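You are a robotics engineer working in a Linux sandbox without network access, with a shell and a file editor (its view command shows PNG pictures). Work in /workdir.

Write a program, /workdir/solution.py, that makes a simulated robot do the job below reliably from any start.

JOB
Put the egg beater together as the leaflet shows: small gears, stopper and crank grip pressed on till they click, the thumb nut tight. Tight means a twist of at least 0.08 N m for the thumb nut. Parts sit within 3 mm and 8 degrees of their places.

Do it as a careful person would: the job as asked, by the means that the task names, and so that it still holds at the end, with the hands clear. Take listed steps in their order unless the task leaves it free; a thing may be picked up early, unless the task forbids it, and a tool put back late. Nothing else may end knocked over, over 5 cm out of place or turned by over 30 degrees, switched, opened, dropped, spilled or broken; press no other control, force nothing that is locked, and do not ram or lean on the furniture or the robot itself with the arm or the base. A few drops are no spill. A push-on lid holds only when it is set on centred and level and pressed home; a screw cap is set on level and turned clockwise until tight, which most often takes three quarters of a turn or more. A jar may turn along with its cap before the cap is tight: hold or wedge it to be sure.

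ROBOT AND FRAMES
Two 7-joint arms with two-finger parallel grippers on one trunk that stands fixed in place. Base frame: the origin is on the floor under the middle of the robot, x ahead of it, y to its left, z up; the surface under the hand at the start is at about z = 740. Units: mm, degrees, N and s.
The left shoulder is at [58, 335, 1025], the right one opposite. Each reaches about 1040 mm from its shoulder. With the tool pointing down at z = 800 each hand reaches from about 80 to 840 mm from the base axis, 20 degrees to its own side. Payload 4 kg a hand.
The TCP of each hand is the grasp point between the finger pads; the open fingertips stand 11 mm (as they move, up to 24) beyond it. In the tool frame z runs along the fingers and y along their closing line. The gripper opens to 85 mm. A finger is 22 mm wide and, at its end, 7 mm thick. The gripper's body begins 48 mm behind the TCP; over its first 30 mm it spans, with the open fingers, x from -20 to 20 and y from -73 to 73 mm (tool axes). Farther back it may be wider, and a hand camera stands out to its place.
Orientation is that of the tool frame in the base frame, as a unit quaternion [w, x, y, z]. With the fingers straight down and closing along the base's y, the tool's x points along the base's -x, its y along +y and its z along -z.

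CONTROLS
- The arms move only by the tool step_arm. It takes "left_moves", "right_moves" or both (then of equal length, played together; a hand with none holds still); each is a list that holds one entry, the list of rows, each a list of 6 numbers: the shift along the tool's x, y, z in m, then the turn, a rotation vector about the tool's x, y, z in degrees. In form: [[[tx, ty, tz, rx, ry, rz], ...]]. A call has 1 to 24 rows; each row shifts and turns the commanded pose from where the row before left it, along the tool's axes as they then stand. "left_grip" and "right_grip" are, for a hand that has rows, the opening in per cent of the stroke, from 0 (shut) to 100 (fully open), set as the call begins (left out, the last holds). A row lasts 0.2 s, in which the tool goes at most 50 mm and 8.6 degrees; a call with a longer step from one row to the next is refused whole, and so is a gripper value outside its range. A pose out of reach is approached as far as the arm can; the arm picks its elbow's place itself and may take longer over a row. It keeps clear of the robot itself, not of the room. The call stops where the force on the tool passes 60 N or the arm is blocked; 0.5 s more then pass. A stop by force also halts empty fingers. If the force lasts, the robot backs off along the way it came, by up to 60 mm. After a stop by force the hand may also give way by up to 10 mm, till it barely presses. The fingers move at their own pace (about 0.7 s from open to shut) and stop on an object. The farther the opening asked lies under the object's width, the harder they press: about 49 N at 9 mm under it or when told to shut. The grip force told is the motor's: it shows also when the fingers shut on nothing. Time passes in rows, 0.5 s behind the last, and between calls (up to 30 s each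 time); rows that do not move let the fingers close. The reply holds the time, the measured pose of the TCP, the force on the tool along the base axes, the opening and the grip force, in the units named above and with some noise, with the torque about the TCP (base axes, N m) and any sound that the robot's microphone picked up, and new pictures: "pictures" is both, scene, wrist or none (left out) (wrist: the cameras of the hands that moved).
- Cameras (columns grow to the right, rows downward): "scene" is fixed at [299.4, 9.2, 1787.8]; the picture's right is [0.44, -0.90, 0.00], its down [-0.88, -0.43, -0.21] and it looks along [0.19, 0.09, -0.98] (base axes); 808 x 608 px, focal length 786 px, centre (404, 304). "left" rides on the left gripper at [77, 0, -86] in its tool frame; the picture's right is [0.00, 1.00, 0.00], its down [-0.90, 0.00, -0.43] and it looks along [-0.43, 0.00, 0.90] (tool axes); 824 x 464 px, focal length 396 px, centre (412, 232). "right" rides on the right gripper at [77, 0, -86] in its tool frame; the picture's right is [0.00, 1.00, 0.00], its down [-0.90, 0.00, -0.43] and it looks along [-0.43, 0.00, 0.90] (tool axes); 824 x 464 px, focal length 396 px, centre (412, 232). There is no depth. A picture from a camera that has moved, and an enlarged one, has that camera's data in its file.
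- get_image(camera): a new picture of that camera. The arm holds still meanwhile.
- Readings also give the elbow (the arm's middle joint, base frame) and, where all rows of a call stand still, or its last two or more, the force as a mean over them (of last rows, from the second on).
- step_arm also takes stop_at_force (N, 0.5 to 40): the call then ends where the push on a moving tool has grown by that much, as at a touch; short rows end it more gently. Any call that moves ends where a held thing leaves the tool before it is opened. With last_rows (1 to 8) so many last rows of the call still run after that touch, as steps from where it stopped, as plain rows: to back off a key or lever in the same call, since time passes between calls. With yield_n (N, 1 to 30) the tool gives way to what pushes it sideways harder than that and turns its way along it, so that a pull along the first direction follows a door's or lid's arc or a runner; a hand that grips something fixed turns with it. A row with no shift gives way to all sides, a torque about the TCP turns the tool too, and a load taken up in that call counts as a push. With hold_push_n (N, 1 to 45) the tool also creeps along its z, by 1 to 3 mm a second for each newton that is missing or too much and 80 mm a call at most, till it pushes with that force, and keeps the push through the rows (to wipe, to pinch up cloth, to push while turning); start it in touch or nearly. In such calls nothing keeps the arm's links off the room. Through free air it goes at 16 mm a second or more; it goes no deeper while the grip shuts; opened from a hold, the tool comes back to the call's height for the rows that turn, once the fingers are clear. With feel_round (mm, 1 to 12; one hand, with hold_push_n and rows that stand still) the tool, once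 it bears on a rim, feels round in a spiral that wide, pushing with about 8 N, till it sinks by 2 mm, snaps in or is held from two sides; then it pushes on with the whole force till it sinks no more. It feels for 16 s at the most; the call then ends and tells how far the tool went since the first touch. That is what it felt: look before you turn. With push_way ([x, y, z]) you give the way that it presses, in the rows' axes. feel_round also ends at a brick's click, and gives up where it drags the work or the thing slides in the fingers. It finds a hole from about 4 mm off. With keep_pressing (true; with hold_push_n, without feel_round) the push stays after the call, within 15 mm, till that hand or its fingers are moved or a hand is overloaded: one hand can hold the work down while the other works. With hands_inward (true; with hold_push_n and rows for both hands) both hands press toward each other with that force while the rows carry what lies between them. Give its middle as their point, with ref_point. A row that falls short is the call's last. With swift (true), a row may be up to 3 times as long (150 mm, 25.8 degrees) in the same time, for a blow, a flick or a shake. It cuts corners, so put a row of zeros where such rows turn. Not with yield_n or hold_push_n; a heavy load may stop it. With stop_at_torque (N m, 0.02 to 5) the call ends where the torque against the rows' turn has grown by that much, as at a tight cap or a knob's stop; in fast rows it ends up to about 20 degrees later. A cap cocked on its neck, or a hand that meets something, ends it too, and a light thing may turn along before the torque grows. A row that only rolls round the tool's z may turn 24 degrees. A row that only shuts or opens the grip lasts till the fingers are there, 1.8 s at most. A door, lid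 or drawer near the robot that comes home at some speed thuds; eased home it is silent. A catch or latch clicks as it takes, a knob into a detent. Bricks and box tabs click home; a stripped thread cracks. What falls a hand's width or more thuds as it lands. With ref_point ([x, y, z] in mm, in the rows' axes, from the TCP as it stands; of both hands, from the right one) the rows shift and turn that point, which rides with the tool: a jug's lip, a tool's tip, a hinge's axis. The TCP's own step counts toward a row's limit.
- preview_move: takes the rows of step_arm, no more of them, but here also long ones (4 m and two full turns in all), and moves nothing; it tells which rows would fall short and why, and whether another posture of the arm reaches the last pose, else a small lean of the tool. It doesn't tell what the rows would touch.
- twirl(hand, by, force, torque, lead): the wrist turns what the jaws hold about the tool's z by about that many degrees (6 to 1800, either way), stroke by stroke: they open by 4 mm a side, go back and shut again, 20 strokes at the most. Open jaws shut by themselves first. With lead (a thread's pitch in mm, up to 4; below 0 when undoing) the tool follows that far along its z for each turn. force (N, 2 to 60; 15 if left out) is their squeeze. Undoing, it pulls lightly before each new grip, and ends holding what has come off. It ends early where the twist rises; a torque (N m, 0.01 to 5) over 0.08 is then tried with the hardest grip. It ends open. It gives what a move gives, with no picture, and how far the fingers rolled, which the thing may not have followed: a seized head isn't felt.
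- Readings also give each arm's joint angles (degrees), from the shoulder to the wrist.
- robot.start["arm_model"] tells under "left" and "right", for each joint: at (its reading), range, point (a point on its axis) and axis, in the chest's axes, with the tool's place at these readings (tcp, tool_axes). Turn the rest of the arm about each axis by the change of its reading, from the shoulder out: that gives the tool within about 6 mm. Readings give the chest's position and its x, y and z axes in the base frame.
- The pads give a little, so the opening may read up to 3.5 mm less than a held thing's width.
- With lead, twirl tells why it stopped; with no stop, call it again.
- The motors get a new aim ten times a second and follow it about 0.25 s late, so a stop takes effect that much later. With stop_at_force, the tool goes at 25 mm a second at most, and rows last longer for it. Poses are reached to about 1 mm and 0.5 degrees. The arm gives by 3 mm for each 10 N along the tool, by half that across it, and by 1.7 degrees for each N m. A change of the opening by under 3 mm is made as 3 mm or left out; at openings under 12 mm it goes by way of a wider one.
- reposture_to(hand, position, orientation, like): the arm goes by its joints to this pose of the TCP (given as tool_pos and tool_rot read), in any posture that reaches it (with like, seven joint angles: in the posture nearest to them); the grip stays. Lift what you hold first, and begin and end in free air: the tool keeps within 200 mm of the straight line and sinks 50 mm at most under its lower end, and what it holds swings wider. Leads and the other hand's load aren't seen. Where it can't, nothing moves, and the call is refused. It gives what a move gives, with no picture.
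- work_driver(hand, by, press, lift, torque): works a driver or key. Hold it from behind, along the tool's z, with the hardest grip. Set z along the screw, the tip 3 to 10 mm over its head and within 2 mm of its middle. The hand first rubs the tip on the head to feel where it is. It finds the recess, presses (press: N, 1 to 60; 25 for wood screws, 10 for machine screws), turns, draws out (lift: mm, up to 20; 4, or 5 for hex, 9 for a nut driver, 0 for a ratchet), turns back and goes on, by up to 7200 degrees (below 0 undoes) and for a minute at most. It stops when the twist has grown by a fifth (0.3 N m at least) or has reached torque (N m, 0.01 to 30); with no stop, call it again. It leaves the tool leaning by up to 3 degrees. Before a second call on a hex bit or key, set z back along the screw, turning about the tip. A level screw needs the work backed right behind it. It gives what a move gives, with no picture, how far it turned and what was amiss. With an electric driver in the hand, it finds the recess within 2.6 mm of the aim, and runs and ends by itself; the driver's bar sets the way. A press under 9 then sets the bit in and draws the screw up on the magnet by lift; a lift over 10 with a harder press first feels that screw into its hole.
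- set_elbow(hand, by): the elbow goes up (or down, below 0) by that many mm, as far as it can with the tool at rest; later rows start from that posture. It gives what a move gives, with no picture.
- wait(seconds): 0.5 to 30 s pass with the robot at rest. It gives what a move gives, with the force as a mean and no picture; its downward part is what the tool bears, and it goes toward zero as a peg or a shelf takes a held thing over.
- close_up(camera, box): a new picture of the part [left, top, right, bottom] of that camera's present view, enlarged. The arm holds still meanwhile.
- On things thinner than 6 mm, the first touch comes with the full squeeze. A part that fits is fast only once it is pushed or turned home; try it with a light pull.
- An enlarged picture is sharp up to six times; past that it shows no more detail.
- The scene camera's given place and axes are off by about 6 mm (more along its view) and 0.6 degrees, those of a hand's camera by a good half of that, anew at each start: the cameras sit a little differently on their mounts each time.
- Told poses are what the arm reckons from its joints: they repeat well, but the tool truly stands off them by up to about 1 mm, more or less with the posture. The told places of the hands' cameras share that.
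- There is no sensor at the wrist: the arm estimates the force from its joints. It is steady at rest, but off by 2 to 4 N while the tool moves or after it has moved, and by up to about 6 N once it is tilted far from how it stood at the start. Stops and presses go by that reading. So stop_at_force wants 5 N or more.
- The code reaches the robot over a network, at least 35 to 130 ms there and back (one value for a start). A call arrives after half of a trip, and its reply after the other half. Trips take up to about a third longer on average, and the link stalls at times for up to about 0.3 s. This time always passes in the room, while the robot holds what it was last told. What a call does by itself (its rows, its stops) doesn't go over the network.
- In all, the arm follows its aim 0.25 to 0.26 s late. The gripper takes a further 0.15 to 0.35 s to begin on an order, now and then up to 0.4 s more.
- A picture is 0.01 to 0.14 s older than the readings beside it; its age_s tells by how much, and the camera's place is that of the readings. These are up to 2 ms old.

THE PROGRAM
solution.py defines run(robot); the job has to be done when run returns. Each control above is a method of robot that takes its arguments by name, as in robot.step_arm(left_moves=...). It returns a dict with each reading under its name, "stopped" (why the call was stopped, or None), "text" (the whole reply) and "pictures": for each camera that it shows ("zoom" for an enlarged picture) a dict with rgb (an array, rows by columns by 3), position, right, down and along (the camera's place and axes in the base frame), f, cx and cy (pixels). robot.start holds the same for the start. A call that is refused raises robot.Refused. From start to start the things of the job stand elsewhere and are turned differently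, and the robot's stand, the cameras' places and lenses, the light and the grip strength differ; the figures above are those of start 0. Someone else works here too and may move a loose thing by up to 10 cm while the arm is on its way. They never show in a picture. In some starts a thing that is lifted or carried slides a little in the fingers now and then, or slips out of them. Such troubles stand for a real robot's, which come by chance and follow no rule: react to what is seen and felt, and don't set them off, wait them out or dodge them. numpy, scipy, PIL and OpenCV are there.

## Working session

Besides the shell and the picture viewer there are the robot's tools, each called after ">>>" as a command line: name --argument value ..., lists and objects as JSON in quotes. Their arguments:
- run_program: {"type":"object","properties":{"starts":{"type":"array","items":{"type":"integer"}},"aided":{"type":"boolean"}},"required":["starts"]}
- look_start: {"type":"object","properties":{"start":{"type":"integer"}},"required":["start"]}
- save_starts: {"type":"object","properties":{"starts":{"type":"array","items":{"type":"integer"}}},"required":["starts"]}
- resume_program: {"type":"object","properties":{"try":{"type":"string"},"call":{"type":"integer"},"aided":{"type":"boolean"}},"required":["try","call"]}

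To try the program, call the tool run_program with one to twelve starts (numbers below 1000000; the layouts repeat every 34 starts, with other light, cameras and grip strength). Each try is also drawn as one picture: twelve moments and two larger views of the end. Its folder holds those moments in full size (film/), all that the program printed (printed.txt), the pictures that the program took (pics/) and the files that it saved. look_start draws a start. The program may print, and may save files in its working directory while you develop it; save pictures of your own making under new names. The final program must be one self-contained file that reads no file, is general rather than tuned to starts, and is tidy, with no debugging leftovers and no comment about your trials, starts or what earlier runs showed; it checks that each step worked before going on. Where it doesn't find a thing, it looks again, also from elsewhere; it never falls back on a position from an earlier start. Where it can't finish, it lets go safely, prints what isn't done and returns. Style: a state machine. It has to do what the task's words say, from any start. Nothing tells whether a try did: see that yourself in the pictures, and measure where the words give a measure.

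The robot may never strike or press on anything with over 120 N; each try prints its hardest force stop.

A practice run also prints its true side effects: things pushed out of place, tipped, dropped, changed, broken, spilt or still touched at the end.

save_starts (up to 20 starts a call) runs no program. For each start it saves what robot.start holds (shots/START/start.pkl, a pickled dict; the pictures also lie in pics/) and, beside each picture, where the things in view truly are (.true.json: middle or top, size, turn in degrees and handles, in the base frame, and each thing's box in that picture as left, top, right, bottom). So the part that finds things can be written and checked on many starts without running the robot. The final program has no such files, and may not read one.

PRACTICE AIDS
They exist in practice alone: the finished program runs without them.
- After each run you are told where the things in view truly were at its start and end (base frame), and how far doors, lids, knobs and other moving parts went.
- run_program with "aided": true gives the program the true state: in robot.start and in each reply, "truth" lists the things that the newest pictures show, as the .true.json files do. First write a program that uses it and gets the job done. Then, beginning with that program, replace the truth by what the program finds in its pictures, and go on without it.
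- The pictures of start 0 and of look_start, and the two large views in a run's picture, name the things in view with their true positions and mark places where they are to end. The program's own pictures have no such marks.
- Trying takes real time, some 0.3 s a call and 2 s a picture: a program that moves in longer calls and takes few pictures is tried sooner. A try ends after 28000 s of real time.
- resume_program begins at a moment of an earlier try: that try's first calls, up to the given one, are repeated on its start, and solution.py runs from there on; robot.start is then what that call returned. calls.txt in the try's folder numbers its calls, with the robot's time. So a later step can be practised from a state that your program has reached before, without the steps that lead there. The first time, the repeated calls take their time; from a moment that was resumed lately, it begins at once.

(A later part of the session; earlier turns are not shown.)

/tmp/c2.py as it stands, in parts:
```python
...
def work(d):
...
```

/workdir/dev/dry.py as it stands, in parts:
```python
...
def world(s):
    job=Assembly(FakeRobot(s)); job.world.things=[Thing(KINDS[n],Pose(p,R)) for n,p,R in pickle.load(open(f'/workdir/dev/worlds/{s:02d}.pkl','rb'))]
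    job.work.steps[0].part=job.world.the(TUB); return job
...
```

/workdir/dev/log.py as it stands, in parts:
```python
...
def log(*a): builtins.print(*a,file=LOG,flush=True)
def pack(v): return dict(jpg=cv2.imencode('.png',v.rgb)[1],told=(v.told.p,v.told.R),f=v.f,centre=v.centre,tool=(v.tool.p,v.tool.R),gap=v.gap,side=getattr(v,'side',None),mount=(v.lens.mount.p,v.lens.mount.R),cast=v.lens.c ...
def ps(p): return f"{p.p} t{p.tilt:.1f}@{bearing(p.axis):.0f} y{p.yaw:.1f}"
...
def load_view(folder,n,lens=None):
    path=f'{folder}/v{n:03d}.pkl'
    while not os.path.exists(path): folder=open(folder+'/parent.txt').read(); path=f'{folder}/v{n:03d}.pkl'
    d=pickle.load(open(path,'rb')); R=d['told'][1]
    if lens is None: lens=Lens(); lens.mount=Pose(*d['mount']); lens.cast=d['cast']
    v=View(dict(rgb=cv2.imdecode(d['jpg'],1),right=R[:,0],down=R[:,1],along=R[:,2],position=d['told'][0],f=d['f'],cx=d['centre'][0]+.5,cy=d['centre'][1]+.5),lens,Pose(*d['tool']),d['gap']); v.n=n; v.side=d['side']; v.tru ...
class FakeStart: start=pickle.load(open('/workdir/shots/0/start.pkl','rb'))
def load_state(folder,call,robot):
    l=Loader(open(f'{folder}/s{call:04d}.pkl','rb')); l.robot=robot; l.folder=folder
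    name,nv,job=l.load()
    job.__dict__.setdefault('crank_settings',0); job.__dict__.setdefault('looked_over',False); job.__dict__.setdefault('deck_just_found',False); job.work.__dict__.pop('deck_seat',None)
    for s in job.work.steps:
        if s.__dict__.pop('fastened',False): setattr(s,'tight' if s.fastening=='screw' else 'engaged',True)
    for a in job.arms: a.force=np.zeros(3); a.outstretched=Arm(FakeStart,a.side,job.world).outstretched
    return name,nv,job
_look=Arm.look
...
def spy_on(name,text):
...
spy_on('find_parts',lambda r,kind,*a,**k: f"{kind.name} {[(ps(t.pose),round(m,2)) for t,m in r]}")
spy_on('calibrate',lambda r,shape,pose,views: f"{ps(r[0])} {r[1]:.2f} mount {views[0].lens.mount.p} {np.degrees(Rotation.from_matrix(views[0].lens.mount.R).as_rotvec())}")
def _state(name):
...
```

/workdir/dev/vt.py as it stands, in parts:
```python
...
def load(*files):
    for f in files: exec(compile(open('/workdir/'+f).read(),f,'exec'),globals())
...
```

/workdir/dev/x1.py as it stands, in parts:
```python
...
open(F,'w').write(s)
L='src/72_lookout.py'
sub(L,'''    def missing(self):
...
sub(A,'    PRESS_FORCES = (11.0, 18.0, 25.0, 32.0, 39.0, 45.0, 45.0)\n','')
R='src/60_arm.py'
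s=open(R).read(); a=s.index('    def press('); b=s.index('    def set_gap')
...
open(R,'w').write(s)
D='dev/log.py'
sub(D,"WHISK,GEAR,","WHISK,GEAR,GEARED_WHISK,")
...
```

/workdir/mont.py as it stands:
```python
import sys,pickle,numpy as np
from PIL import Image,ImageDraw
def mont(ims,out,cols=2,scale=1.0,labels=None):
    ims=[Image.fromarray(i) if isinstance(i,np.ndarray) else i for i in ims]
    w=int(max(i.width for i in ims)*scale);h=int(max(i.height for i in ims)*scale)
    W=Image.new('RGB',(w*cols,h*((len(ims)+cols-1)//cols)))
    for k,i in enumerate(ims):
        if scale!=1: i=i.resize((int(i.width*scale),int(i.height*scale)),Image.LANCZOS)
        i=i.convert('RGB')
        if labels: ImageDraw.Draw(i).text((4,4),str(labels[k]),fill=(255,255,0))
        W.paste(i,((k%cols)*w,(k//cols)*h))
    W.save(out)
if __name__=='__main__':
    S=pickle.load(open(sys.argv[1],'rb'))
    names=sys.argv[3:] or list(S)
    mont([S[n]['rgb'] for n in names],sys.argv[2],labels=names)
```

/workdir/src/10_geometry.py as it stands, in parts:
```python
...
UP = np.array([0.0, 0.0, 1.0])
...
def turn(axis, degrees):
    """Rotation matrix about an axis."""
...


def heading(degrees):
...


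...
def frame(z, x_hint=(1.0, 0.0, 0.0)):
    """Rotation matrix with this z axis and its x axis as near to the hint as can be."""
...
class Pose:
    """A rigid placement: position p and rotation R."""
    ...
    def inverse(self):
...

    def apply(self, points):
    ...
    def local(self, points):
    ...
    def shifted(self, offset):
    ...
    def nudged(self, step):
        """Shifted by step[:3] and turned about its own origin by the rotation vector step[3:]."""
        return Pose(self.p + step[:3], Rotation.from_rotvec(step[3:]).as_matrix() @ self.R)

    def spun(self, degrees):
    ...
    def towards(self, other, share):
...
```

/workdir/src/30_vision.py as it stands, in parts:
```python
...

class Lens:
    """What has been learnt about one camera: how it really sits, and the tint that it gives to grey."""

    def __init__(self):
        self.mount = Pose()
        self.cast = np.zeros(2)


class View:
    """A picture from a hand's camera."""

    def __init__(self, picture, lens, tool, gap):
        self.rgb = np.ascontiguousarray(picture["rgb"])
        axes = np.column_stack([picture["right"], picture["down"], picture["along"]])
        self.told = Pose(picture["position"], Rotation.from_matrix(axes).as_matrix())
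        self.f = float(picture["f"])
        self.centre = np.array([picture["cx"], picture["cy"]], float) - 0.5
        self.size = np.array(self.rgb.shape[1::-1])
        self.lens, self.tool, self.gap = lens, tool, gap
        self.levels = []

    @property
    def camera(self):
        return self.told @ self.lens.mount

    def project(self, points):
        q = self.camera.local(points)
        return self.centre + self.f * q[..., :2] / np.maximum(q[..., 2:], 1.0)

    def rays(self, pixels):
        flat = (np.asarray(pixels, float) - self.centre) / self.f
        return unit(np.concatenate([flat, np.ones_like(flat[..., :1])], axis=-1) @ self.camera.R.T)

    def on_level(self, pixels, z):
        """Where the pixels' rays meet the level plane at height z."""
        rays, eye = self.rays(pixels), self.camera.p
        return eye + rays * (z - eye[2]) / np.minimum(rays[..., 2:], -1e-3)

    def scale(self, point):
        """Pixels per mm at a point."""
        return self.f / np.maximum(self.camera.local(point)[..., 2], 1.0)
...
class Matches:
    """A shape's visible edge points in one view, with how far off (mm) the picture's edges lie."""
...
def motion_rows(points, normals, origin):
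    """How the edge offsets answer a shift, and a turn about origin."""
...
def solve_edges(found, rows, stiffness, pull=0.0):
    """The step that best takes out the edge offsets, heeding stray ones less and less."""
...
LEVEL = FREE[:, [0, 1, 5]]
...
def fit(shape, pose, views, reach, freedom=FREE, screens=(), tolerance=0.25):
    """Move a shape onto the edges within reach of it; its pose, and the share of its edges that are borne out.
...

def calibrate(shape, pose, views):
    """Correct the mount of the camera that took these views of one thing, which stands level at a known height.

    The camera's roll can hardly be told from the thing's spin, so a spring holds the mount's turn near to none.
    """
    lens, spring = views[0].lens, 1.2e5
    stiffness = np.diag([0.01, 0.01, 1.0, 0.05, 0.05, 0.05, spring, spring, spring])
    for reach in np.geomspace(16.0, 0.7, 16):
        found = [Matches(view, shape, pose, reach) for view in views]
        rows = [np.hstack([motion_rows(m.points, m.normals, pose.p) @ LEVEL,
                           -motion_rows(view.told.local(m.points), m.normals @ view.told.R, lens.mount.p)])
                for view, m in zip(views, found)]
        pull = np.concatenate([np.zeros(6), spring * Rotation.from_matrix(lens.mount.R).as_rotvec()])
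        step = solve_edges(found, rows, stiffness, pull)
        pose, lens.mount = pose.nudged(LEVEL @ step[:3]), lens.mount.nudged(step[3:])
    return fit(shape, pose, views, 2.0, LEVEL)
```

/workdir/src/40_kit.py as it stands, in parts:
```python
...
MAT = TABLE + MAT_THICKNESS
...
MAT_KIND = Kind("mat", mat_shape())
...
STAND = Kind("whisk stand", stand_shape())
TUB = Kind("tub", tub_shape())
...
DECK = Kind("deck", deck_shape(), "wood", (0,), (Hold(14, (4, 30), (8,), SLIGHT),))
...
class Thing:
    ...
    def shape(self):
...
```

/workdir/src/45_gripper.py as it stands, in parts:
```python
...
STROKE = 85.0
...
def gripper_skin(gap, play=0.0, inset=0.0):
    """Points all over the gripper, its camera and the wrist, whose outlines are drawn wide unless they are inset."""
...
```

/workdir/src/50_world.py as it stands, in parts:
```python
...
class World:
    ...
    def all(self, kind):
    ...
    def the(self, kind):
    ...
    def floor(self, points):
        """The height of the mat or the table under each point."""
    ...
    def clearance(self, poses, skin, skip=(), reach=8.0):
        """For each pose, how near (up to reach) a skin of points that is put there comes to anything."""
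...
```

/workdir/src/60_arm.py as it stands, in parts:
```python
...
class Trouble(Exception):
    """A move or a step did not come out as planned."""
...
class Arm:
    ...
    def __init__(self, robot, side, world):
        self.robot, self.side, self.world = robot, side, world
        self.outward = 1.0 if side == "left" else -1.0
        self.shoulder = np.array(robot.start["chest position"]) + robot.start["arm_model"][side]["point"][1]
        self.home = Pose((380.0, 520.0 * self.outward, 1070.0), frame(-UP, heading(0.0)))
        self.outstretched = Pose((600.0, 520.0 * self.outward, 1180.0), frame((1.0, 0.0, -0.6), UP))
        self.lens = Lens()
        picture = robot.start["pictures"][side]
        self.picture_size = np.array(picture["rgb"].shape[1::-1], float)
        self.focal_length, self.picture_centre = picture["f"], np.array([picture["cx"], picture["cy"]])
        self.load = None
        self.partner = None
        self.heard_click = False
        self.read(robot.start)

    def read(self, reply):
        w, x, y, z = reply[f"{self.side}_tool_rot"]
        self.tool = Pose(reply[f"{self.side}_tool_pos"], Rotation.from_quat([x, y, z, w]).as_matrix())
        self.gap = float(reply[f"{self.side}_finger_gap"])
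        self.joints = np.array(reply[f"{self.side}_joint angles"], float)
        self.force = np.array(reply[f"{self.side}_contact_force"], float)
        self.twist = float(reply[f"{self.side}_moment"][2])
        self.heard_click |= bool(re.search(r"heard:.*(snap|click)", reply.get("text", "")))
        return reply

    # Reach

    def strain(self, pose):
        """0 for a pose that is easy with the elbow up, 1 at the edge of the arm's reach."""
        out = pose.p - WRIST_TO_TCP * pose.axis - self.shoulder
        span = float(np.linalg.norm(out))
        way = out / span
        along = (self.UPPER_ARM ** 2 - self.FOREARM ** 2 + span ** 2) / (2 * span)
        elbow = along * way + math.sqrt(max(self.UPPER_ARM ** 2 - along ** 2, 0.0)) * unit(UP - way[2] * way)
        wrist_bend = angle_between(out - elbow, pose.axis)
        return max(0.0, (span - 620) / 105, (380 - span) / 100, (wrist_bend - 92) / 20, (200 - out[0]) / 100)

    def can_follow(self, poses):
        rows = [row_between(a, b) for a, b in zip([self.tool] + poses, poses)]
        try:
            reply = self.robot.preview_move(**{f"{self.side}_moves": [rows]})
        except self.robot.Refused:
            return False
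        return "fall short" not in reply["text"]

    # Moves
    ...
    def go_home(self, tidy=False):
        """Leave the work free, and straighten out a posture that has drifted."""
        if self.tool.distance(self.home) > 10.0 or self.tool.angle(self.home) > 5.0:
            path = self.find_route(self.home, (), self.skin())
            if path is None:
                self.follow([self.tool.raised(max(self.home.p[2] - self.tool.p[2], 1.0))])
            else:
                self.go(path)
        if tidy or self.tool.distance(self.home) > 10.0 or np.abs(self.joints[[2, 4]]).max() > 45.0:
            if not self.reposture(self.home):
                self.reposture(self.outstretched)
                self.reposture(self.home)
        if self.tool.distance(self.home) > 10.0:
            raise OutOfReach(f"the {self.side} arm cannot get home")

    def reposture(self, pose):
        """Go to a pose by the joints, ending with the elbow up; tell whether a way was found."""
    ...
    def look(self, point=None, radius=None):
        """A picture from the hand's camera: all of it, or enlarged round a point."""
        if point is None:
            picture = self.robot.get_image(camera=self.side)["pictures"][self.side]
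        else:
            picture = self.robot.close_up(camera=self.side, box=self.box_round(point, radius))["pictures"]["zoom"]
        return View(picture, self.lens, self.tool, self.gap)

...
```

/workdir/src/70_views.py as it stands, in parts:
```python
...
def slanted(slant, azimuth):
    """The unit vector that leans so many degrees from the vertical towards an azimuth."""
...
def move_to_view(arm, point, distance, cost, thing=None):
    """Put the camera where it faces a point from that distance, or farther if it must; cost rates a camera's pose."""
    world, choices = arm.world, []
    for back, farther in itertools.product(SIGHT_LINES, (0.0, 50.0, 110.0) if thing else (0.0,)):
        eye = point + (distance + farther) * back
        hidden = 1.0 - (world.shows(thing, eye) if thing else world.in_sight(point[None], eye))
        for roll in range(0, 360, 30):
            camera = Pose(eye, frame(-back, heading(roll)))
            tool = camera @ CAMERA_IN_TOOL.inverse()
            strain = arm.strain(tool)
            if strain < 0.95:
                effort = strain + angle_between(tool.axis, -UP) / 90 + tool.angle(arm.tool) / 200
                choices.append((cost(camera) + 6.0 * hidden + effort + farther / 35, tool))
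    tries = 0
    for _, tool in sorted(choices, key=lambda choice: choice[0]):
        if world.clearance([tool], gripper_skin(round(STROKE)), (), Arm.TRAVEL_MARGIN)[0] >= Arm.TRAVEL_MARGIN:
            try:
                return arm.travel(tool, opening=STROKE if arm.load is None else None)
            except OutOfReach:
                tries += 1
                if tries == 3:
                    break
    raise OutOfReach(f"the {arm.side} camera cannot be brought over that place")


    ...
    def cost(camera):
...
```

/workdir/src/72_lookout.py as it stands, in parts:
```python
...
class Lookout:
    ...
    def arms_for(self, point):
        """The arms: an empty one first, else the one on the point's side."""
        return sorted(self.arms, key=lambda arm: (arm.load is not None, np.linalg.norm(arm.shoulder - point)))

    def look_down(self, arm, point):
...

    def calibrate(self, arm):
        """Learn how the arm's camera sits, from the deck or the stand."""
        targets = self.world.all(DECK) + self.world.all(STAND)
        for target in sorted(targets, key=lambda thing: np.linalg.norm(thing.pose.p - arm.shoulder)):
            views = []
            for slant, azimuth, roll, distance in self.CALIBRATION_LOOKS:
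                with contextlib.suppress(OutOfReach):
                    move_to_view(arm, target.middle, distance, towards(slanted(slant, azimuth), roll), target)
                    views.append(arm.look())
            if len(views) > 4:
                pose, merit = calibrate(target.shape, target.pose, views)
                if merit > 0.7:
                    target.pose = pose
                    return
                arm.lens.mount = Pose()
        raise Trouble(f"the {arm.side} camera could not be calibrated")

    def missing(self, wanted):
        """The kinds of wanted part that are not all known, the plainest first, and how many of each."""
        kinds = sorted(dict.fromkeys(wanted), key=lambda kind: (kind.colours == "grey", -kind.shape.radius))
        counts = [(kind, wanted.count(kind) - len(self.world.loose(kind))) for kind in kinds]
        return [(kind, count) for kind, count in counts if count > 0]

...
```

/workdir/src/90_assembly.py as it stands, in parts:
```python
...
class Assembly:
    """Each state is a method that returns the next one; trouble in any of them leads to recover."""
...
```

```bash
cd /workdir && cat > /tmp/j2.py <<'X'
exec(open('/workdir/dev/off.py').read())
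from scipy.optimize import least_squares
RV=lambda v:Rotation.from_rotvec(v,degrees=True).as_matrix()
def cam(D,x):
    C=Pose(*D['told'])
    for (p,a),dq in list(zip(D['ax'],x[6:13]))[::-1]:
        R=turn(a,dq); C=Pose(p-R@p,R)@C
    return C@Pose(x[:3],RV(x[3:6]))
def res(x,data):
    out=[]
    for D in data:
        k=13 if D['name']=='deck' else 16
        T=Pose(*D['T']).shifted((x[k],x[k+1],0)).spun(x[k+2])
        q=cam(D,x).local(T.apply(D['local']))
        out.append(((q-D['cam_p'])*D['cam_n']).sum(1)/np.sqrt(len(q)/100))
    return out
for s in (400,113):
  A=pickle.load(open(f'/tmp/j{s}.pkl','rb'))
  for side,data in A.items():
    for name,sub,sj in (('mount',data,1e-6),('joints .3',data,.3),('joints .1',data,.1),('deck only .2',[D for D in data if D['name']=='deck'],.2),('stand only .2',[D for D in data if D['name']!='deck'],.2)):
        sig=np.array([5]*3+[.4]*3+[sj]*7+[50,50,20]*2)
        r=least_squares(lambda y:np.concatenate([o/3.0 for o in res(y*sig,sub)]+[y]),np.zeros(19)); x=r.x*sig
        o=res(x,data)
        T=[Pose(*next(D for D in data if D['name']==n)['T']).shifted((x[k],x[k+1],0)).spun(x[k+2]) for n,k in (('deck',13),('whisk stand',16))]
        print(s,side,name,'mount',x[:6],'dq',x[6:13],'rms',[round(float(np.sqrt((a**2).sum()/100)),2) for a,D in zip(o,data) if any(D is E for E in sub)],[ (t.p[:2],round(t.yaw,1)) for t in T])
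X
python3 /tmp/j2.py | sed 's/array//g'
```

```text
400 right mount mount [-1.2  -1.2   2.08 -0.   -0.21  0.27] dq [-0.  0. -0.  0.  0. -0.  0.] rms [0.42, 1.05, 0.65, 0.62, 0.32, 1.22, 1.12, 0.65, 1.52, 0.42, 0.72, 1.37, 0.55, 0.6] [(([645.51, 138.92]), 21.2), (([ 674.23, -369.16]), 93.5)]
400 right joints .3 mount [-1.08 -1.43 -0.37 -0.02 -0.27  0.18] dq [-0.    0.27 -0.54  0.04  0.23  0.3  -0.16] rms [0.34, 0.28, 0.23, 0.31, 0.24, 0.3, 0.28, 0.27, 0.21, 0.17, 0.25, 0.26, 0.2, 0.17] [(([640.69, 139.92]), 21.4), (([ 672.11, -365.1 ]), 93.8)]
400 right joints .1 mount [-1.09 -1.17  0.1  -0.01 -0.28  0.25] dq [-0.    0.18 -0.31  0.09  0.18  0.12 -0.02] rms [0.37, 0.44, 0.27, 0.4, 0.3, 0.57, 0.48, 0.38, 0.34, 0.15, 0.41, 0.59, 0.33, 0.25] [(([642.48, 139.34]), 21.4), (([ 672.63, -366.74]), 93.7)]
400 right deck only .2 mount [-1.38 -2.43  0.87 -0.19 -0.18  0.17] dq [-0.    0.19 -0.34  0.01  0.16  0.12 -0.06] rms [0.36, 0.32, 0.23, 0.4, 0.36, 0.45, 0.33] [(([643.  , 139.99]), 21.4), (([ 674.33, -369.24]), 93.7)]
400 right stand only .2 mount [-1.27 -1.09  0.02  0.02 -0.27 -0.  ] dq [-0.    0.15 -0.4   0.14  0.18  0.14 -0.03] rms [0.34, 0.27, 0.13, 0.33, 0.33, 0.31, 0.26] [(([645.54, 139.1 ]), 21.4), (([ 672.25, -365.77]), 94.1)]
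400 left mount mount [-0.65 -4.53  3.92 -0.15  0.13 -0.01] dq [ 0.  0. -0.  0. -0. -0. -0.] rms [0.39, 0.53, 0.35, 0.46, 0.22, 0.36, 0.35, 0.28, 0.44, 0.3, 0.27, 0.14, 0.2, 0.13] [(([642.19, 139.43]), 21.0), (([ 673.  , -366.16]), 93.4)]
400 left joints .3 mount [-0.42 -4.01  2.95 -0.1   0.07  0.04] dq [-0.    0.07 -0.06  0.01  0.01 -0.07 -0.  ] rms [0.38, 0.27, 0.28, 0.42, 0.23, 0.27, 0.31, 0.29, 0.17, 0.17, 0.28, 0.14, 0.17, 0.19] [(([641.89, 138.92]), 20.9), (([ 672.06, -366.27]), 93.3)]
400 left joints .1 mount [-0.47 -4.    2.97 -0.09  0.08  0.03] dq [-0.    0.06 -0.05  0.01  0.01 -0.04 -0.  ] rms [0.38, 0.29, 0.3, 0.42, 0.23, 0.27, 0.31, 0.29, 0.17, 0.18, 0.27, 0.14, 0.17, 0.18] [(([641.83, 139.05]), 20.9), (([ 672.12, -366.12]), 93.3)]
400 left deck only .2 mount [-0.34 -3.82  2.66 -0.1   0.05  0.06] dq [-0.    0.15 -0.07 -0.07  0.01 -0.03  0.01] rms [0.38, 0.23, 0.24, 0.37, 0.22, 0.27, 0.25] [(([641.85, 138.7 ]), 20.8), (([ 673.13, -366.31]), 93.4)]
400 left stand only .2 mount [-0.54 -3.06  1.85  0.05  0.12  0.01] dq [-0.    0.07 -0.06  0.06  0.   -0.   -0.01] rms [0.27, 0.15, 0.18, 0.2, 0.17, 0.18, 0.15] [(([642.2 , 139.44]), 20.9), (([ 671.16, -365.32]), 93.4)]
113 right mount mount [-0.61 -1.56  1.98  0.06  0.17  0.28] dq [ 0.  0.  0.  0. -0.  0. -0.] rms [0.48, 1.14, 0.66, 0.38, 0.4, 0.63, 0.26, 0.23, 1.53, 0.68, 0.54, 0.24, 0.83, 0.37] [(([699.08,  88.8 ]), 93.6), (([ 709.69, -323.85]), 90.9)]
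113 right joints .3 mount [-1.09 -1.35  2.24  0.04  0.24  0.09] dq [-0.   -0.08  0.09  0.15 -0.26 -0.15  0.02] rms [0.39, 0.27, 0.36, 0.33, 0.45, 0.33, 0.26, 0.31, 0.15, 0.27, 0.22, 0.19, 0.23, 0.14] [(([698.87,  89.54]), 93.7), (([ 709.61, -323.59]), 90.9)]
113 right joints .1 mount [-0.98 -1.33  1.97  0.07  0.23  0.11] dq [-0.   -0.04  0.06  0.07 -0.23 -0.04  0.  ] rms [0.38, 0.32, 0.45, 0.32, 0.48, 0.38, 0.25, 0.29, 0.18, 0.34, 0.22, 0.16, 0.28, 0.15] [(([698.39,  89.47]), 93.7), (([ 709.37, -323.32]), 90.9)]
113 right deck only .2 mount [-0.11 -0.95  1.74  0.07  0.05  0.01] dq [-0.   -0.05  0.11  0.16 -0.2  -0.07  0.  ] rms [0.37, 0.28, 0.44, 0.34, 0.34, 0.36, 0.23] [(([698.36,  88.47]), 93.7), (([ 709.74, -324.22]), 91.0)]
113 right stand only .2 mount [-1.07 -1.13  1.68  0.13  0.23  0.07] dq [-0.   -0.02  0.06  0.07 -0.25 -0.05  0.01] rms [0.3, 0.13, 0.27, 0.24, 0.14, 0.22, 0.15] [(([699.13,  88.58]), 93.8), (([ 709.4, -323.2]), 90.9)]
113 left mount mount [ 0.2  -2.85  4.25  0.03  0.12 -0.16] dq [ 0.  0. -0.  0.  0. -0. -0.] rms [0.39, 0.74, 0.47, 0.41, 0.27, 0.51, 0.33, 0.27, 0.49, 0.24, 0.25, 0.35, 0.23, 0.34] [(([700.18,  88.93]), 93.9), (([ 710.71, -324.51]), 91.1)]
113 left joints .3 mount [ 0.49 -2.    2.56  0.1   0.03 -0.07] dq [ 0.    0.1  -0.02  0.06  0.06 -0.14 -0.04] rms [0.36, 0.25, 0.26, 0.31, 0.22, 0.28, 0.21, 0.22, 0.15, 0.22, 0.19, 0.15, 0.17, 0.16] [(([699.92,  89.26]), 93.8), (([ 709.87, -323.82]), 91.0)]
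113 left joints .1 mount [ 0.39 -1.96  2.54  0.12  0.07 -0.11] dq [ 0.    0.11 -0.02  0.04  0.05 -0.07 -0.01] rms [0.37, 0.28, 0.29, 0.31, 0.21, 0.31, 0.24, 0.22, 0.13, 0.19, 0.2, 0.16, 0.17, 0.18] [(([699.68,  89.24]), 93.8), (([ 709.71, -323.73]), 91.0)]
113 left deck only .2 mount [ 0.44 -1.97  2.3   0.07  0.05 -0.07] dq [-0.    0.16 -0.03  0.02  0.05 -0.1  -0.02] rms [0.36, 0.24, 0.23, 0.3, 0.21, 0.29, 0.19] [(([699.58,  89.12]), 93.7), (([ 710.88, -324.74]), 90.9)]
113 left stand only .2 mount [ 0.44 -1.92  2.54  0.16  0.1  -0.01] dq [-0.    0.11 -0.02  0.01  0.06 -0.05 -0.01] rms [0.2, 0.1, 0.17, 0.18, 0.12, 0.19, 0.18] [(([700.09,  88.93]), 93.8), (([ 709.85, -323.91]), 90.9)]
```

```bash
cd /workdir && cat src/20_shapes.py | sed -n 1,210p; python3 - <<'X'
import glob,re
n=0;m=0
for d in sorted(glob.glob('/workdir/runs/04[35]_*')+glob.glob('/workdir/runs/033_*')):
    st=None;short=0
    for l in open(d+'/log.txt'):
        if l.startswith('=='):
            if st in('carry','lay_down'):
                n+=1
                if short>=2: m+=1; print(d,prev.strip(),short)
            st=l.split()[1]; prev=l; short=0
        if 'preview short' in l: short+=1
print(n,m)
X
```

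```text
# ---------------------------------------------------------------------------
# Shapes: the edges that a camera sees of a thing, and the solid that hides them
# ---------------------------------------------------------------------------

def rectangle(half_x, half_y):
    return np.array([(half_x, half_y), (-half_x, half_y), (-half_x, -half_y), (half_x, -half_y)])


def ring(radius, z, count):
    a = (np.arange(count) + 0.5) * 2 * np.pi / count
    return np.column_stack([radius * np.cos(a), radius * np.sin(a), np.full(count, z)])


def box_skin(low, high, spacing):
    """Points all over a box's faces."""
    ticks = [np.linspace(a, b, 1 + math.ceil((b - a) / spacing)) for a, b in zip(low, high)]
    grid = np.stack(np.meshgrid(*ticks), axis=-1).reshape(-1, 3)
    return grid[np.any((grid == low) | (grid == high), axis=1)]


def excess_distance(*excesses):
    """The distance from a solid, given how far points lie beyond it in some directions that are square."""
    outside = np.sqrt(sum(np.maximum(excess, 0.0) ** 2 for excess in excesses))
    return outside + np.minimum(functools.reduce(np.maximum, excesses), 0.0)


def off_axis(q, at=(0.0, 0.0)):
    """How far points are from an upright axis."""
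    return np.sqrt((q[..., 0] - at[0]) ** 2 + (q[..., 1] - at[1]) ** 2)


class Shape:
    """A thing's model in its own frame, z along its axis."""

    SIGHT_STEPS = np.concatenate([[0.8, 1.5], np.arange(2.5, 30, 1.5), np.arange(30, 90, 3.0), np.arange(90, 150, 4.5)])

    def __init__(self, spin_period=0.0):
        self.spin_period = spin_period
        self.points = np.zeros((0, 3))
        self.tangents = np.zeros((0, 3))
        self.cones = []
        self.solids = []
        self.hollows = []
        self.boxes = []
        self.drums = []
        self.pieces = []

    def add_edges(self, points, tangents):
        self.points = np.vstack([self.points, points])
        self.tangents = np.vstack([self.tangents, unit(tangents)])

    def circle(self, radius, z, at=(0.0, 0.0), count=40):
        spokes = ring(1.0, 0.0, count)
        self.add_edges(radius * spokes + (*at, z), np.cross(UP, spokes))

    def line(self, a, b, count):
        a, b = np.array(a, float), np.array(b, float)
        share = (np.arange(count)[:, None] + 0.5) / count
        self.add_edges(a + share * (b - a), np.tile(b - a, (count, 1)))

    def outline(self, corners, z, count):
        for a, b in zip(corners, np.roll(corners, -1, axis=0)):
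            self.line((*a, z), (*b, z), count)

    def rounded_outline(self, half_x, half_y, corner, z, count):
        for side in (1, -1):
            self.line((corner - half_x, side * half_y, z), (half_x - corner, side * half_y, z), count)
            self.line((side * half_x, corner - half_y, z), (side * half_x, half_y - corner, z), count)
        spokes = ring(1.0, 0.0, 16)
        middles = np.sign(spokes) * (half_x - corner, half_y - corner, 0.0) + UP * z
        self.add_edges(middles + corner * spokes, np.cross(UP, spokes))

    def bulk(self, profile, at=(0.0, 0.0)):
        """Room that is taken up round an axis, from (radius, z) pairs in rising z."""
        for (r0, z0), (r1, z1) in zip(profile, profile[1:]):
            if z1 > z0:
                self.drums.append((*at, max(r0, r1), z0, z1))
                self.pieces.append(np.vstack([ring(r0, z0, 16), ring(r1, z1, 16)]) + (*at, 0.0))

    def lathe(self, profile, at=(0.0, 0.0), count=40, rims=None, flank=5):
        """A turned solid from (radius, z) pairs in rising z; rims picks the pairs that show as edges."""
        profile = np.array(profile, float)
        for radius, z in profile if rims is None else profile[list(rims)]:
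            self.circle(radius, z, at, count)
        for (r0, z0), (r1, z1) in zip(profile, profile[1:]):
            if z1 - z0 > 2.6:
                self.cones += [(*at, r0 + s * (r1 - r0), z0 + s * (z1 - z0), (r1 - r0) / (z1 - z0))
                               for s in (np.arange(flank) + 0.5) / flank]
        self.bulk(profile, at)
        heights = profile[:, 1] + 1e-6 * np.arange(len(profile))
        self.solids.append(lambda q: off_axis(q, at) < np.interp(q[..., 2], heights, profile[:, 0], 0.0, 0.0) - 0.1)

    def block(self, low, high, opaque=True):
        low, high = np.array(low, float), np.array(high, float)
        self.boxes.append((low, high))
        self.pieces.append(box_skin(low, high, 25.0))
        if opaque:
            middle, half = (low + high) / 2, (high - low) / 2 - 0.1
            self.solids.append(lambda q: functools.reduce(
                np.logical_and, (np.abs(q[..., k] - middle[k]) < half[k] for k in range(3))))

    def bore(self, radius, z0, z1, at=(0.0, 0.0), count=24, mouths=(0, 1)):
        for mouth in mouths:
            self.circle(radius, (z0, z1)[mouth], at, count)
        self.hollows.append(lambda q: (off_axis(q, at) < radius + 0.1)
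                            & (q[..., 2] > z0 - 0.2) & (q[..., 2] < z1 + 0.2))

    def cog(self, teeth, root, tip, root_width, tip_width, z0, z1):
        """A spur gear with a tooth along x."""
        half = np.array([math.asin(root_width / 2 / root), math.asin(tip_width / 2 / tip)])
        angles = np.array([-half[0], -half[1], half[1], half[0]])
        radii = np.array([root, tip, tip, root])
        pitch = 2 * np.pi / teeth
        corners = np.array([(r * math.cos(a + k * pitch), r * math.sin(a + k * pitch))
                            for k in range(teeth) for a, r in zip(angles, radii)])
        self.outline(corners, z1, 1)
        self.outline(corners, z0, 1)
        for corner in np.vstack([corners[1::4], corners[2::4]]):
            self.line((*corner, z0), (*corner, z1), 1)
        self.bulk([(tip, z0), (tip, z1)])

        def solid(q):
            a = (np.arctan2(q[..., 1], q[..., 0]) + pitch / 2) % pitch - pitch / 2
            return (off_axis(q) < np.interp(a, angles, radii) - 0.2) & (q[..., 2] > z0 + 0.1) & (q[..., 2] < z1 - 0.1)
        self.solids.append(solid)

    def hull(self):
        """Points all over the outside."""
        return np.unique(np.vstack(self.pieces), axis=0)

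    def core(self):
        """Points well inside the solid, where a picture shows its colour."""
        ticks = np.linspace(self.hull.min(axis=0), self.hull.max(axis=0), 23).T
        grid = np.stack(np.meshgrid(*ticks), axis=-1).reshape(-1, 3)
        probes = 1.5 * np.vstack([np.eye(3), -np.eye(3)])
        inside = grid[self.contains(grid[:, None] + probes).all(axis=1)]
        return inside[::max(1, len(inside) // 150)]

    def middle(self):
        return (self.hull.min(axis=0) + self.hull.max(axis=0)) / 2

    def radius(self):
        return float(np.linalg.norm(self.hull - self.middle, axis=1).max())

    def misfit(self, a, b):
        """How far apart two placements of the shape are (mm), and by how much they are turned (degrees)."""
        turned = angle_between(a.axis, b.axis)
        if self.spin_period:
            turned = max(turned, abs(wrap(bearing((a.R.T @ b.R)[:, 0]), self.spin_period)))
        return float(np.linalg.norm(a.apply(self.middle) - b.apply(self.middle))), turned

    def alike(self, a, b, slack):
        apart, turned = self.misfit(a, b)
        return apart < slack and math.radians(turned) * self.radius < slack

    def contains(self, q):
        inside = np.zeros(q.shape[:-1], bool)
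        for solid in self.solids:
            inside |= solid(q)
        for hollow in self.hollows:
            inside &= ~hollow(q)
        return inside

    def distance(self, q):
        """How far points are from the room that the thing takes up; below 0 inside it."""
        nearest, (x, y, z) = np.full(q.shape[:-1], np.inf), np.moveaxis(q, -1, 0).copy()
        for low, high in self.boxes:
            excesses = (np.maximum(a - v, v - b) for a, b, v in zip(low, high, (x, y, z)))
            nearest = np.minimum(nearest, excess_distance(*excesses))
        for x0, y0, radius, z0, z1 in self.drums:
            aside = np.sqrt((x - x0) ** 2 + (y - y0) ** 2) - radius
            nearest = np.minimum(nearest, excess_distance(aside, np.maximum(z0 - z, z - z1)))
        return nearest

    def hides(self, points, eye):
        """Whether the solid is in the way from each point to an eye."""
        rays = unit(eye - points)
        hidden = np.linalg.norm(np.cross(self.middle - points, rays), axis=1) < self.radius
        trails = points[hidden].T[:, None] + self.SIGHT_STEPS[:, None] * rays[hidden].T[:, None]
        hidden[hidden] = self.contains(np.moveaxis(trails, 0, -1)).any(axis=0)
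        return hidden

    def edges(self, eye):
        """Creases and the limbs of round flanks for an eye there, and which of them exist."""
        if not self.cones:
            return self.points, self.tangents, np.ones(len(self.points), bool)
        x, y, radius, z, slope = np.tile(np.array(self.cones), (2, 1)).T
        side = np.repeat([1.0, -1.0], len(self.cones))
        cosine = (radius + slope * (eye[2] - z)) / np.maximum(np.hypot(eye[0] - x, eye[1] - y), 1e-6)
        a = np.arctan2(eye[1] - y, eye[0] - x) + side * np.arccos(np.clip(cosine, -1, 1))
        limbs = np.column_stack([x + radius * np.cos(a), y + radius * np.sin(a), z])
        along = unit(np.column_stack([slope * np.cos(a), slope * np.sin(a), np.ones(len(a))]))
        return (np.vstack([self.points, limbs]), np.vstack([self.tangents, along]),
                np.concatenate([np.ones(len(self.points), bool), np.abs(cosine) < 0.9]))

    def contour(self, eye, count=None):
        """The edge points that an eye there sees, and their directions; with a count, of a sample of that size."""
        points, tangents, exist = self.edges(eye)
        picked = np.flatnonzero(exist)
        if count is not None and len(picked) > count:
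            picked = picked[(np.arange(count) * len(picked) / count).astype(int)]
        picked = picked[~self.hides(points[picked], eye)]
        return points[picked], tangents[picked]

/workdir/runs/033_start79 == carry @1148 t3043 crank grip pressed on 4
/workdir/runs/043_start102 == carry @241 t808 second whisk in its hole 3
/workdir/runs/045_start262 == carry @761 t2084 crank grip pressed on 3
361 3
```

```bash
cd /workdir && ls runs/054_start388 | head -20; ls runs/054_start388/film; grep -n "reposture" runs/043_start102/calls.txt | head; cat dev/vt.py | head -60
```

```text
calls.txt
film
film.png
pics
printed.txt
solution.py
00_0s.png
01_63s.png
02_141s.png
03_230s.png
04_359s.png
05_570s.png
06_873s.png
07_1073s.png
08_1342s.png
09_1657s.png
10_2054s.png
11_2484s.png
248:248 423.3 s reposture_to
394:394 664.3 s reposture_to
# offline helpers
import pickle,sys,inspect,numpy as np
from scipy.optimize import least_squares
np.set_printoptions(precision=2,suppress=True,linewidth=160)
sys.path.insert(0,'/workdir')
from mont import mont
def load(*files):
    for f in files: exec(compile(open('/workdir/'+f).read(),f,'exec'),globals())
def draw(view,items,tol=0.2):
    im=view.rgb.copy()
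    for shape,pose in items:
        m=Matches(view,shape,pose,3*tol); h=m.hits(tol)
        for u,ok in zip(view.project(m.points),h): cv2.circle(im,(int(round(u[0]*8)),int(round(u[1]*8))),12,(0,255,0) if ok else (255,0,255),-1,cv2.LINE_AA,3)
    return im
def fitdims(builder,free,poses,views,fixed={},reaches=(1.5,1.,.7,.5,.4,.3,.3),mount=None,verbose=True,prior=0.3):
    """poses: one per view (free) or a single shared pose"""
    par={k:v.default for k,v in inspect.signature(builder).parameters.items()}; par.update(fixed)
    single=not isinstance(poses,list); poses=[poses] if single else list(poses)
    for reach in reaches:
        sh=builder(**par); data=[]
        for i,v in enumerate(views):
            pose=poses[0 if single else i]; eye=pose.local(v.camera.p)
            P,T,ex=sh.edges(eye); m=Matches(v,sh,pose,reach)
            W=pose.apply(P); idx=np.array([np.argmin(((W-q)**2).sum(1)) for q in m.points],int)
            J=[]
            for k in free:
                p2=dict(par); p2[k]+=0.01; P2=builder(**p2).edges(eye)[0]
                J.append((((P2-P)[idx]@pose.R.T)*m.normals).sum(1)/0.01 if len(P2)==len(P) else np.zeros(len(idx)))
            A=np.zeros((len(idx),6*len(poses))); j=0 if single else i
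            A[:,6*j:6*j+6]=motion_rows(m.points,m.normals,pose.p)
            own=-motion_rows(v.told.local(m.points),m.normals@v.told.R,v.told.local(v.camera.p))*(mount is not None)
            data.append((m,np.hstack([np.array(J).T.reshape(len(idx),-1),own,A])))
        A=np.vstack([d[1] for d in data]); off=np.concatenate([d[0].offsets for d in data])
        damp=np.array([prior]*len(free)+[.05]*3+[2e3]*3+[.01,.01,.01,1,1,1]*len(poses)); st=np.zeros(A.shape[1])
        for _ in range(4):
            w=np.concatenate([m.weights(m.offsets-a@st) for m,a in data]); st=np.linalg.solve((A.T*w)@A+np.diag(damp),(A.T*w)@off)
        for k,s in zip(free,st): par[k]+=s
        n=len(free)
        if mount is not None:
            b=mount.nudged(st[n:n+6]); mount.p,mount.R=b.p,b.R
        poses=[p.nudged(st[n+6+6*i:n+12+6*i]) for i,p in enumerate(poses)]
    if verbose: print(builder.__name__,{k:round(float(par[k]),2) for k in free},'agree',[round(agreement(builder(**par),poses[0 if single else i],[v]),2) for i,v in enumerate(views)])
    return par,(poses[0] if single else poses)
def rv(R): return np.degrees(Rotation.from_matrix(R).as_rotvec())
import glob,json
def load_all(upto='99'): load(*[f[9:] for f in sorted(glob.glob('/workdir/src/*.py')) if f[13:15]<=upto])
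def unpack(d,mounts=None):
    R=d['told'][1]
    pic=dict(rgb=cv2.imdecode(d['jpg'],1),right=R[:,0],down=R[:,1],along=R[:,2],position=d['told'][0],f=d['f'],cx=d['centre'][0]+.5,cy=d['centre'][1]+.5)
    L=Lens(); L.mount=Pose(*d['mount']); L.cast=d.get('cast',L.cast)
    v=View(pic,mounts[d['side']] if mounts else L,Pose(*d['tool']) if d['tool'] else None,d['gap']); v.side=d['side']; return v
def truth(s):
    T={}
    for c in ('scene','left','right'):
        for t in json.load(open(f'/workdir/shots/{s%34}/pics/000_{c}.true.json'))['things']: T[(t['name'],tuple(t['centre']))]=t
    return list(T.values())

def agreement(shape,pose,views,tol=.25,screens=()):
    h=np.concatenate([Matches(v,shape,pose,3*tol,screens).hits(tol) for v in views]); return h.sum()/max(len(h),30)
```

```bash
cd /workdir && cat dev/sub.py && cat > /tmp/e1.py <<'X'
exec(open('/workdir/dev/sub.py').read())
sub('src/10_geometry.py','''        return Pose(self.p + step[:3], Rotation.from_rotvec(step[3:]).as_matrix() @ self.R)''',
'''        return Pose(self.p + step[:3], cv2.Rodrigues(np.array(step[3:], float))[0] @ self.R)''')
sub('src/30_vision.py','''class Lens:
    """What has been learnt about one camera: how it really sits, and the tint that it gives to grey."""

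    def __init__(self):
        self.mount = Pose()
        self.cast = np.zeros(2)


class View:
    """A picture from a hand's camera."""

    def __init__(self, picture, lens, tool, gap):
        self.rgb = np.ascontiguousarray(picture["rgb"])
        axes = np.column_stack([picture["right"], picture["down"], picture["along"]])
        self.told = Pose(picture["position"], Rotation.from_matrix(axes).as_matrix())
        self.f = float(picture["f"])
        self.centre = np.array([picture["cx"], picture["cy"]], float) - 0.5
        self.size = np.array(self.rgb.shape[1::-1])
        self.lens, self.tool, self.gap = lens, tool, gap
        self.levels = []

    @property
    def camera(self):
        return self.told @ self.lens.mount

    def project(self, points):
        q = self.camera.local(points)''','''class Lens:
    """What has been learnt about one camera: how it really sits, how far the joints that carry it read wrong (rad),
    and the tint that it gives to grey."""

    def __init__(self):
        self.mount = Pose()
        self.joint_errors = np.zeros(7)
        self.cast = np.zeros(2)


@dataclass
class Posture:
    """The tool's pose as an arm reckons it, and how the tool shifts and turns with each of the joints."""
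    reckoned: Pose
    jacobian: np.ndarray

    def tool(self, lens):
        return self.reckoned.nudged(self.jacobian @ lens.joint_errors)


class View:
    """A picture from a hand's camera."""

    def __init__(self, picture, lens, posture, gap):
        self.rgb = np.ascontiguousarray(picture["rgb"])
        axes = np.column_stack([picture["right"], picture["down"], picture["along"]])
        self.told_mount = posture.reckoned.inverse() @ Pose(picture["position"], Rotation.from_matrix(axes).as_matrix())
        self.f = float(picture["f"])
        self.centre = np.array([picture["cx"], picture["cy"]], float) - 0.5
        self.size = np.array(self.rgb.shape[1::-1])
        self.lens, self.posture, self.gap = lens, posture, gap
        self.levels = []

    @property
    def tool(self):
        return self.posture.tool(self.lens)

    @property
    def camera(self):
        return self.tool @ self.told_mount @ self.lens.mount

    def project(self, points):
        q = self.camera.local(points)''')
s=open('/workdir/src/30_vision.py').read()
s=s[:s.index('def calibrate(')]+'''def calibrate(lens, sightings):
    """Correct a lens from its views of some things that stand level at known heights; their poses, and the worst fit.

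    The camera's roll can hardly be told from a thing's spin, nor one joint's error from that of the next, so springs
    hold these near to none.
    """
    poses, count = [thing.pose for thing in sightings], len(sightings)
    springs = np.repeat([0.05, 1.2e5, 3e5], [3, 3, 7])
    stiffness = np.diag(np.concatenate([springs, np.tile([0.01, 0.01, 1.0], count)]))
    for reach in np.geomspace(16.0, 0.7, 16):
        found, rows = [], []
        for (thing, views), pose, pick in zip(sightings.items(), poses, np.eye(count)):
            for view in views:
                m = Matches(view, thing.shape, pose, reach)
                found.append(m)
                rows.append(np.hstack([-motion_rows(view.camera.local(m.points), m.normals @ view.camera.R, 0.0),
                                       -motion_rows(m.points, m.normals, view.tool.p) @ view.posture.jacobian,
                                       np.kron(pick, motion_rows(m.points, m.normals, pose.p) @ LEVEL)]))
        errors = np.concatenate([lens.mount.p, Rotation.from_matrix(lens.mount.R).as_rotvec(), lens.joint_errors])
        step = solve_edges(found, rows, stiffness, np.pad(springs * errors, (0, 3 * count)))
        lens.mount, lens.joint_errors = lens.mount.nudged(step[:6]), lens.joint_errors + step[6:13]
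        poses = [pose.nudged(LEVEL @ shift) for pose, shift in zip(poses, step[13:].reshape(count, 3))]
    fits = [fit(thing.shape, pose, views, 2.0, LEVEL) for (thing, views), pose in zip(sightings.items(), poses)]
    return [pose for pose, _ in fits], min(merit for _, merit in fits)
'''
open('/workdir/src/30_vision.py','w').write(s)

sub('src/60_arm.py','''        self.shoulder = np.array(robot.start["chest position"]) + robot.start["arm_model"][side]["point"][1]
        self.home = Pose((380.0, 520.0 * self.outward, 1070.0), frame(-UP, heading(0.0)))
''','''        chest = Pose(robot.start["chest position"], np.transpose(robot.start["chest axes"]))
        model = robot.start["arm_model"][side]
        self.hinges = list(zip(chest.apply(model["point"]), model["axis"] @ chest.R.T, model["at"]))
        self.shoulder = chest.apply(model["point"][1])
''')
sub('src/60_arm.py','''        self.tool = Pose(reply[f"{self.side}_tool_pos"], Rotation.from_quat([x, y, z, w]).as_matrix())
        self.gap = float(reply[f"{self.side}_finger_gap"])
        self.joints = np.array(reply[f"{self.side}_joint angles"], float)
''','''        reckoned = Pose(reply[f"{self.side}_tool_pos"], Rotation.from_quat([x, y, z, w]).as_matrix())
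        self.joints = np.array(reply[f"{self.side}_joint angles"], float)
        self.posture = Posture(reckoned, self.jacobian(reckoned.p))
        self.gap = float(reply[f"{self.side}_finger_gap"])
''')
sub('src/60_arm.py','''        return reply

    # Reach
''','''        return reply

    def jacobian(self, point):
        """How a point of the hand shifts and turns with each joint."""
        link, columns = Pose(), []
        for (pivot, axis, start), angle in zip(self.hinges, self.joints):
            columns.append([*np.cross(link.R @ axis, point - link.apply(pivot)), *link.R @ axis])
            link = link @ Pose(pivot, turn(axis, angle - start)) @ Pose(-pivot)
        return np.transpose(columns)

    @property
    def tool(self):
        return self.posture.tool(self.lens)

    @property
    def home(self):
        """Out of the other arm's way; but a load, which may slip, stays over the mat."""
        over = (380.0, 520.0 * self.outward) if self.load is None else self.world.the(MAT_KIND).pose.p[:2]
        return Pose((*over, 1070.0), frame(-UP, heading(0.0)))

    # Reach
''')
sub('src/60_arm.py','''        if self.tool.distance(self.home) > 10.0 or self.tool.angle(self.home) > 5.0:''','''        if self.tool.distance(self.home) > 15.0 or self.tool.angle(self.home) > 5.0:''')
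sub('src/60_arm.py','''        if tidy or self.tool.distance(self.home) > 10.0 or np.abs(self.joints[[2, 4]]).max() > 45.0:
            if not self.reposture(self.home):
                self.reposture(self.outstretched)
                self.reposture(self.home)
        if self.tool.distance(self.home) > 10.0:''','''        if tidy or self.tool.distance(self.home) > 15.0 or np.abs(self.joints[[2, 4]]).max() > 45.0:
            if not self.reposture(self.home) and self.load is None:
                self.reposture(self.outstretched)
                self.reposture(self.home)
        if self.tool.distance(self.home) > 15.0:''')
sub('src/60_arm.py','return View(picture, self.lens, self.tool, self.gap)','return View(picture, self.lens, self.posture, self.gap)')

sub('src/72_lookout.py','''        """The arms: an empty one first, else the one on the point's side."""
        return sorted(self.arms, key=lambda arm: (arm.load is not None, np.linalg.norm(arm.shoulder - point)))
''','''        """The arms that may look, the one on the point's side first; a loaded one does not make way for the other."""
        loaded = [arm for arm in self.arms if arm.load is not None]
        return loaded or sorted(self.arms, key=lambda arm: np.linalg.norm(arm.shoulder - point))
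''')
s=open('/workdir/src/72_lookout.py').read()
a=s.index('    def calibrate(self, arm):'); b=s.index('    def missing(')
s=s[:a]+'''    def calibrate(self, arm):
        """Learn how the arm's camera sits and how its joints read, from the deck and the stand."""
        lens, sightings = arm.lens, {}
        for target in self.world.all(DECK) + self.world.all(STAND):
            views, known = [], (lens.mount, lens.joint_errors)
            for slant, azimuth, roll, distance in self.CALIBRATION_LOOKS:
                with contextlib.suppress(OutOfReach):
                    move_to_view(arm, target.middle, distance, towards(slanted(slant, azimuth), roll), target)
                    views.append(arm.look())
            poses, merit = calibrate(lens, {**sightings, target: views}) if len(views) > 4 else ([], 0.0)
            if merit > 0.7:
                sightings[target] = views
                for thing, pose in zip(sightings, poses):
                    thing.pose = pose
            else:
                lens.mount, lens.joint_errors = known
        if not sightings:
            raise Trouble(f"the {arm.side} camera could not be calibrated")

'''+s[b:]
open('/workdir/src/72_lookout.py','w').write(s)

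sub('src/70_views.py','''    world, choices = arm.world, []
''','''    world, choices = arm.world, []
    skin = gripper_skin(round(STROKE)) if arm.load is None else arm.skin()
''')
sub('src/70_views.py','''                choices.append((cost(camera) + 6.0 * hidden + effort + farther / 35, tool))
''','''                risk = 8.0 * (arm.load is not None and world.floor(tool.p) < MAT)
                choices.append((cost(camera) + 6.0 * hidden + effort + farther / 35 + risk, tool))
''')
sub('src/70_views.py','world.clearance([tool], gripper_skin(round(STROKE)), (), Arm.TRAVEL_MARGIN)','world.clearance([tool], skin, (), Arm.TRAVEL_MARGIN)')

# dev tools
sub('dev/log.py','''told=(v.told.p,v.told.R),f=v.f,centre=v.centre,tool=(v.tool.p,v.tool.R),gap''','''told=(v.told.p,v.told.R),f=v.f,centre=v.centre,tool=(v.posture.reckoned.p,v.posture.reckoned.R),jac=v.posture.jacobian,je=v.lens.joint_errors,gap''')
sub('dev/log.py','''def pack(v):''','''View.told=property(lambda v: v.posture.reckoned@v.told_mount)
def pack(v):''')
sub('dev/log.py','''lens.cast=d['cast']
''','''lens.cast=d['cast']; lens.joint_errors=d.get('je',np.zeros(7))
    lens.__dict__.setdefault('joint_errors',np.zeros(7))
''')
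sub('dev/log.py',"lens,Pose(*d['tool']),d['gap'])","lens,Posture(Pose(*d['tool']),d.get('jac',np.zeros((6,7)))),d['gap'])")
sub('dev/log.py',"""    for a in job.arms: a.force=np.zeros(3); a.outstretched=Arm(FakeStart,a.side,job.world).outstretched
""","""    job.__dict__.setdefault('clearing',False); job.__dict__.setdefault('tub_openings',0); job.work.__dict__.setdefault('seated_at',None)
    for a in job.arms:
        a.force=np.zeros(3); a.lens.__dict__.setdefault('joint_errors',np.zeros(7))
        if 'hinges' not in a.__dict__:
            b=Arm(FakeStart,a.side,job.world); a.outstretched=b.outstretched; a.hinges=b.hinges; a.posture=Posture(a.__dict__.pop('tool'),np.zeros((6,7)))
""")
sub('dev/log.py','''spy_on('calibrate',lambda r,shape,pose,views: f"{ps(r[0])} {r[1]:.2f} mount {views[0].lens.mount.p} {np.degrees(Rotation.from_matrix(views[0].lens.mount.R).as_rotvec())}")''',
'''spy_on('calibrate',lambda r,lens,sightings: f"{[ps(p) for p in r[0]]} {r[1]:.2f} mount {lens.mount.p} {np.degrees(Rotation.from_matrix(lens.mount.R).as_rotvec())} dq {np.degrees(lens.joint_errors)}")''')
X
python3 /tmp/e1.py && cat > /tmp/exp_cal.py <<'X'
def _ts(self):
    for arm in self.arms[::-1]:
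        log('EXTRA',arm.side,'tub',NV[0]+1); t=self.world.the(TUB)
        for slant,azimuth,roll,distance in ((15,30,0,230),(30,150,120,230),(30,240,-120,230),(15,300,180,230)):
            with contextlib.suppress(OutOfReach):
                move_to_view(arm,t.middle,distance,towards(slanted(slant,azimuth),roll),t); arm.look()
    log('END',NV[0])
    return None
Assembly.take_stock=_ts
X
./build.sh dev/log.py /tmp/exp_cal.py; python3 dev/names.py
```

```text
def sub(p,a,b,n=1):
    p='/workdir/'+p; s=open(p).read(); assert s.count(a)>=1,(p,a); open(p,'w').write(s.replace(a,b,n))
2956 solution.py
unused ['__matmul__']
long []
```

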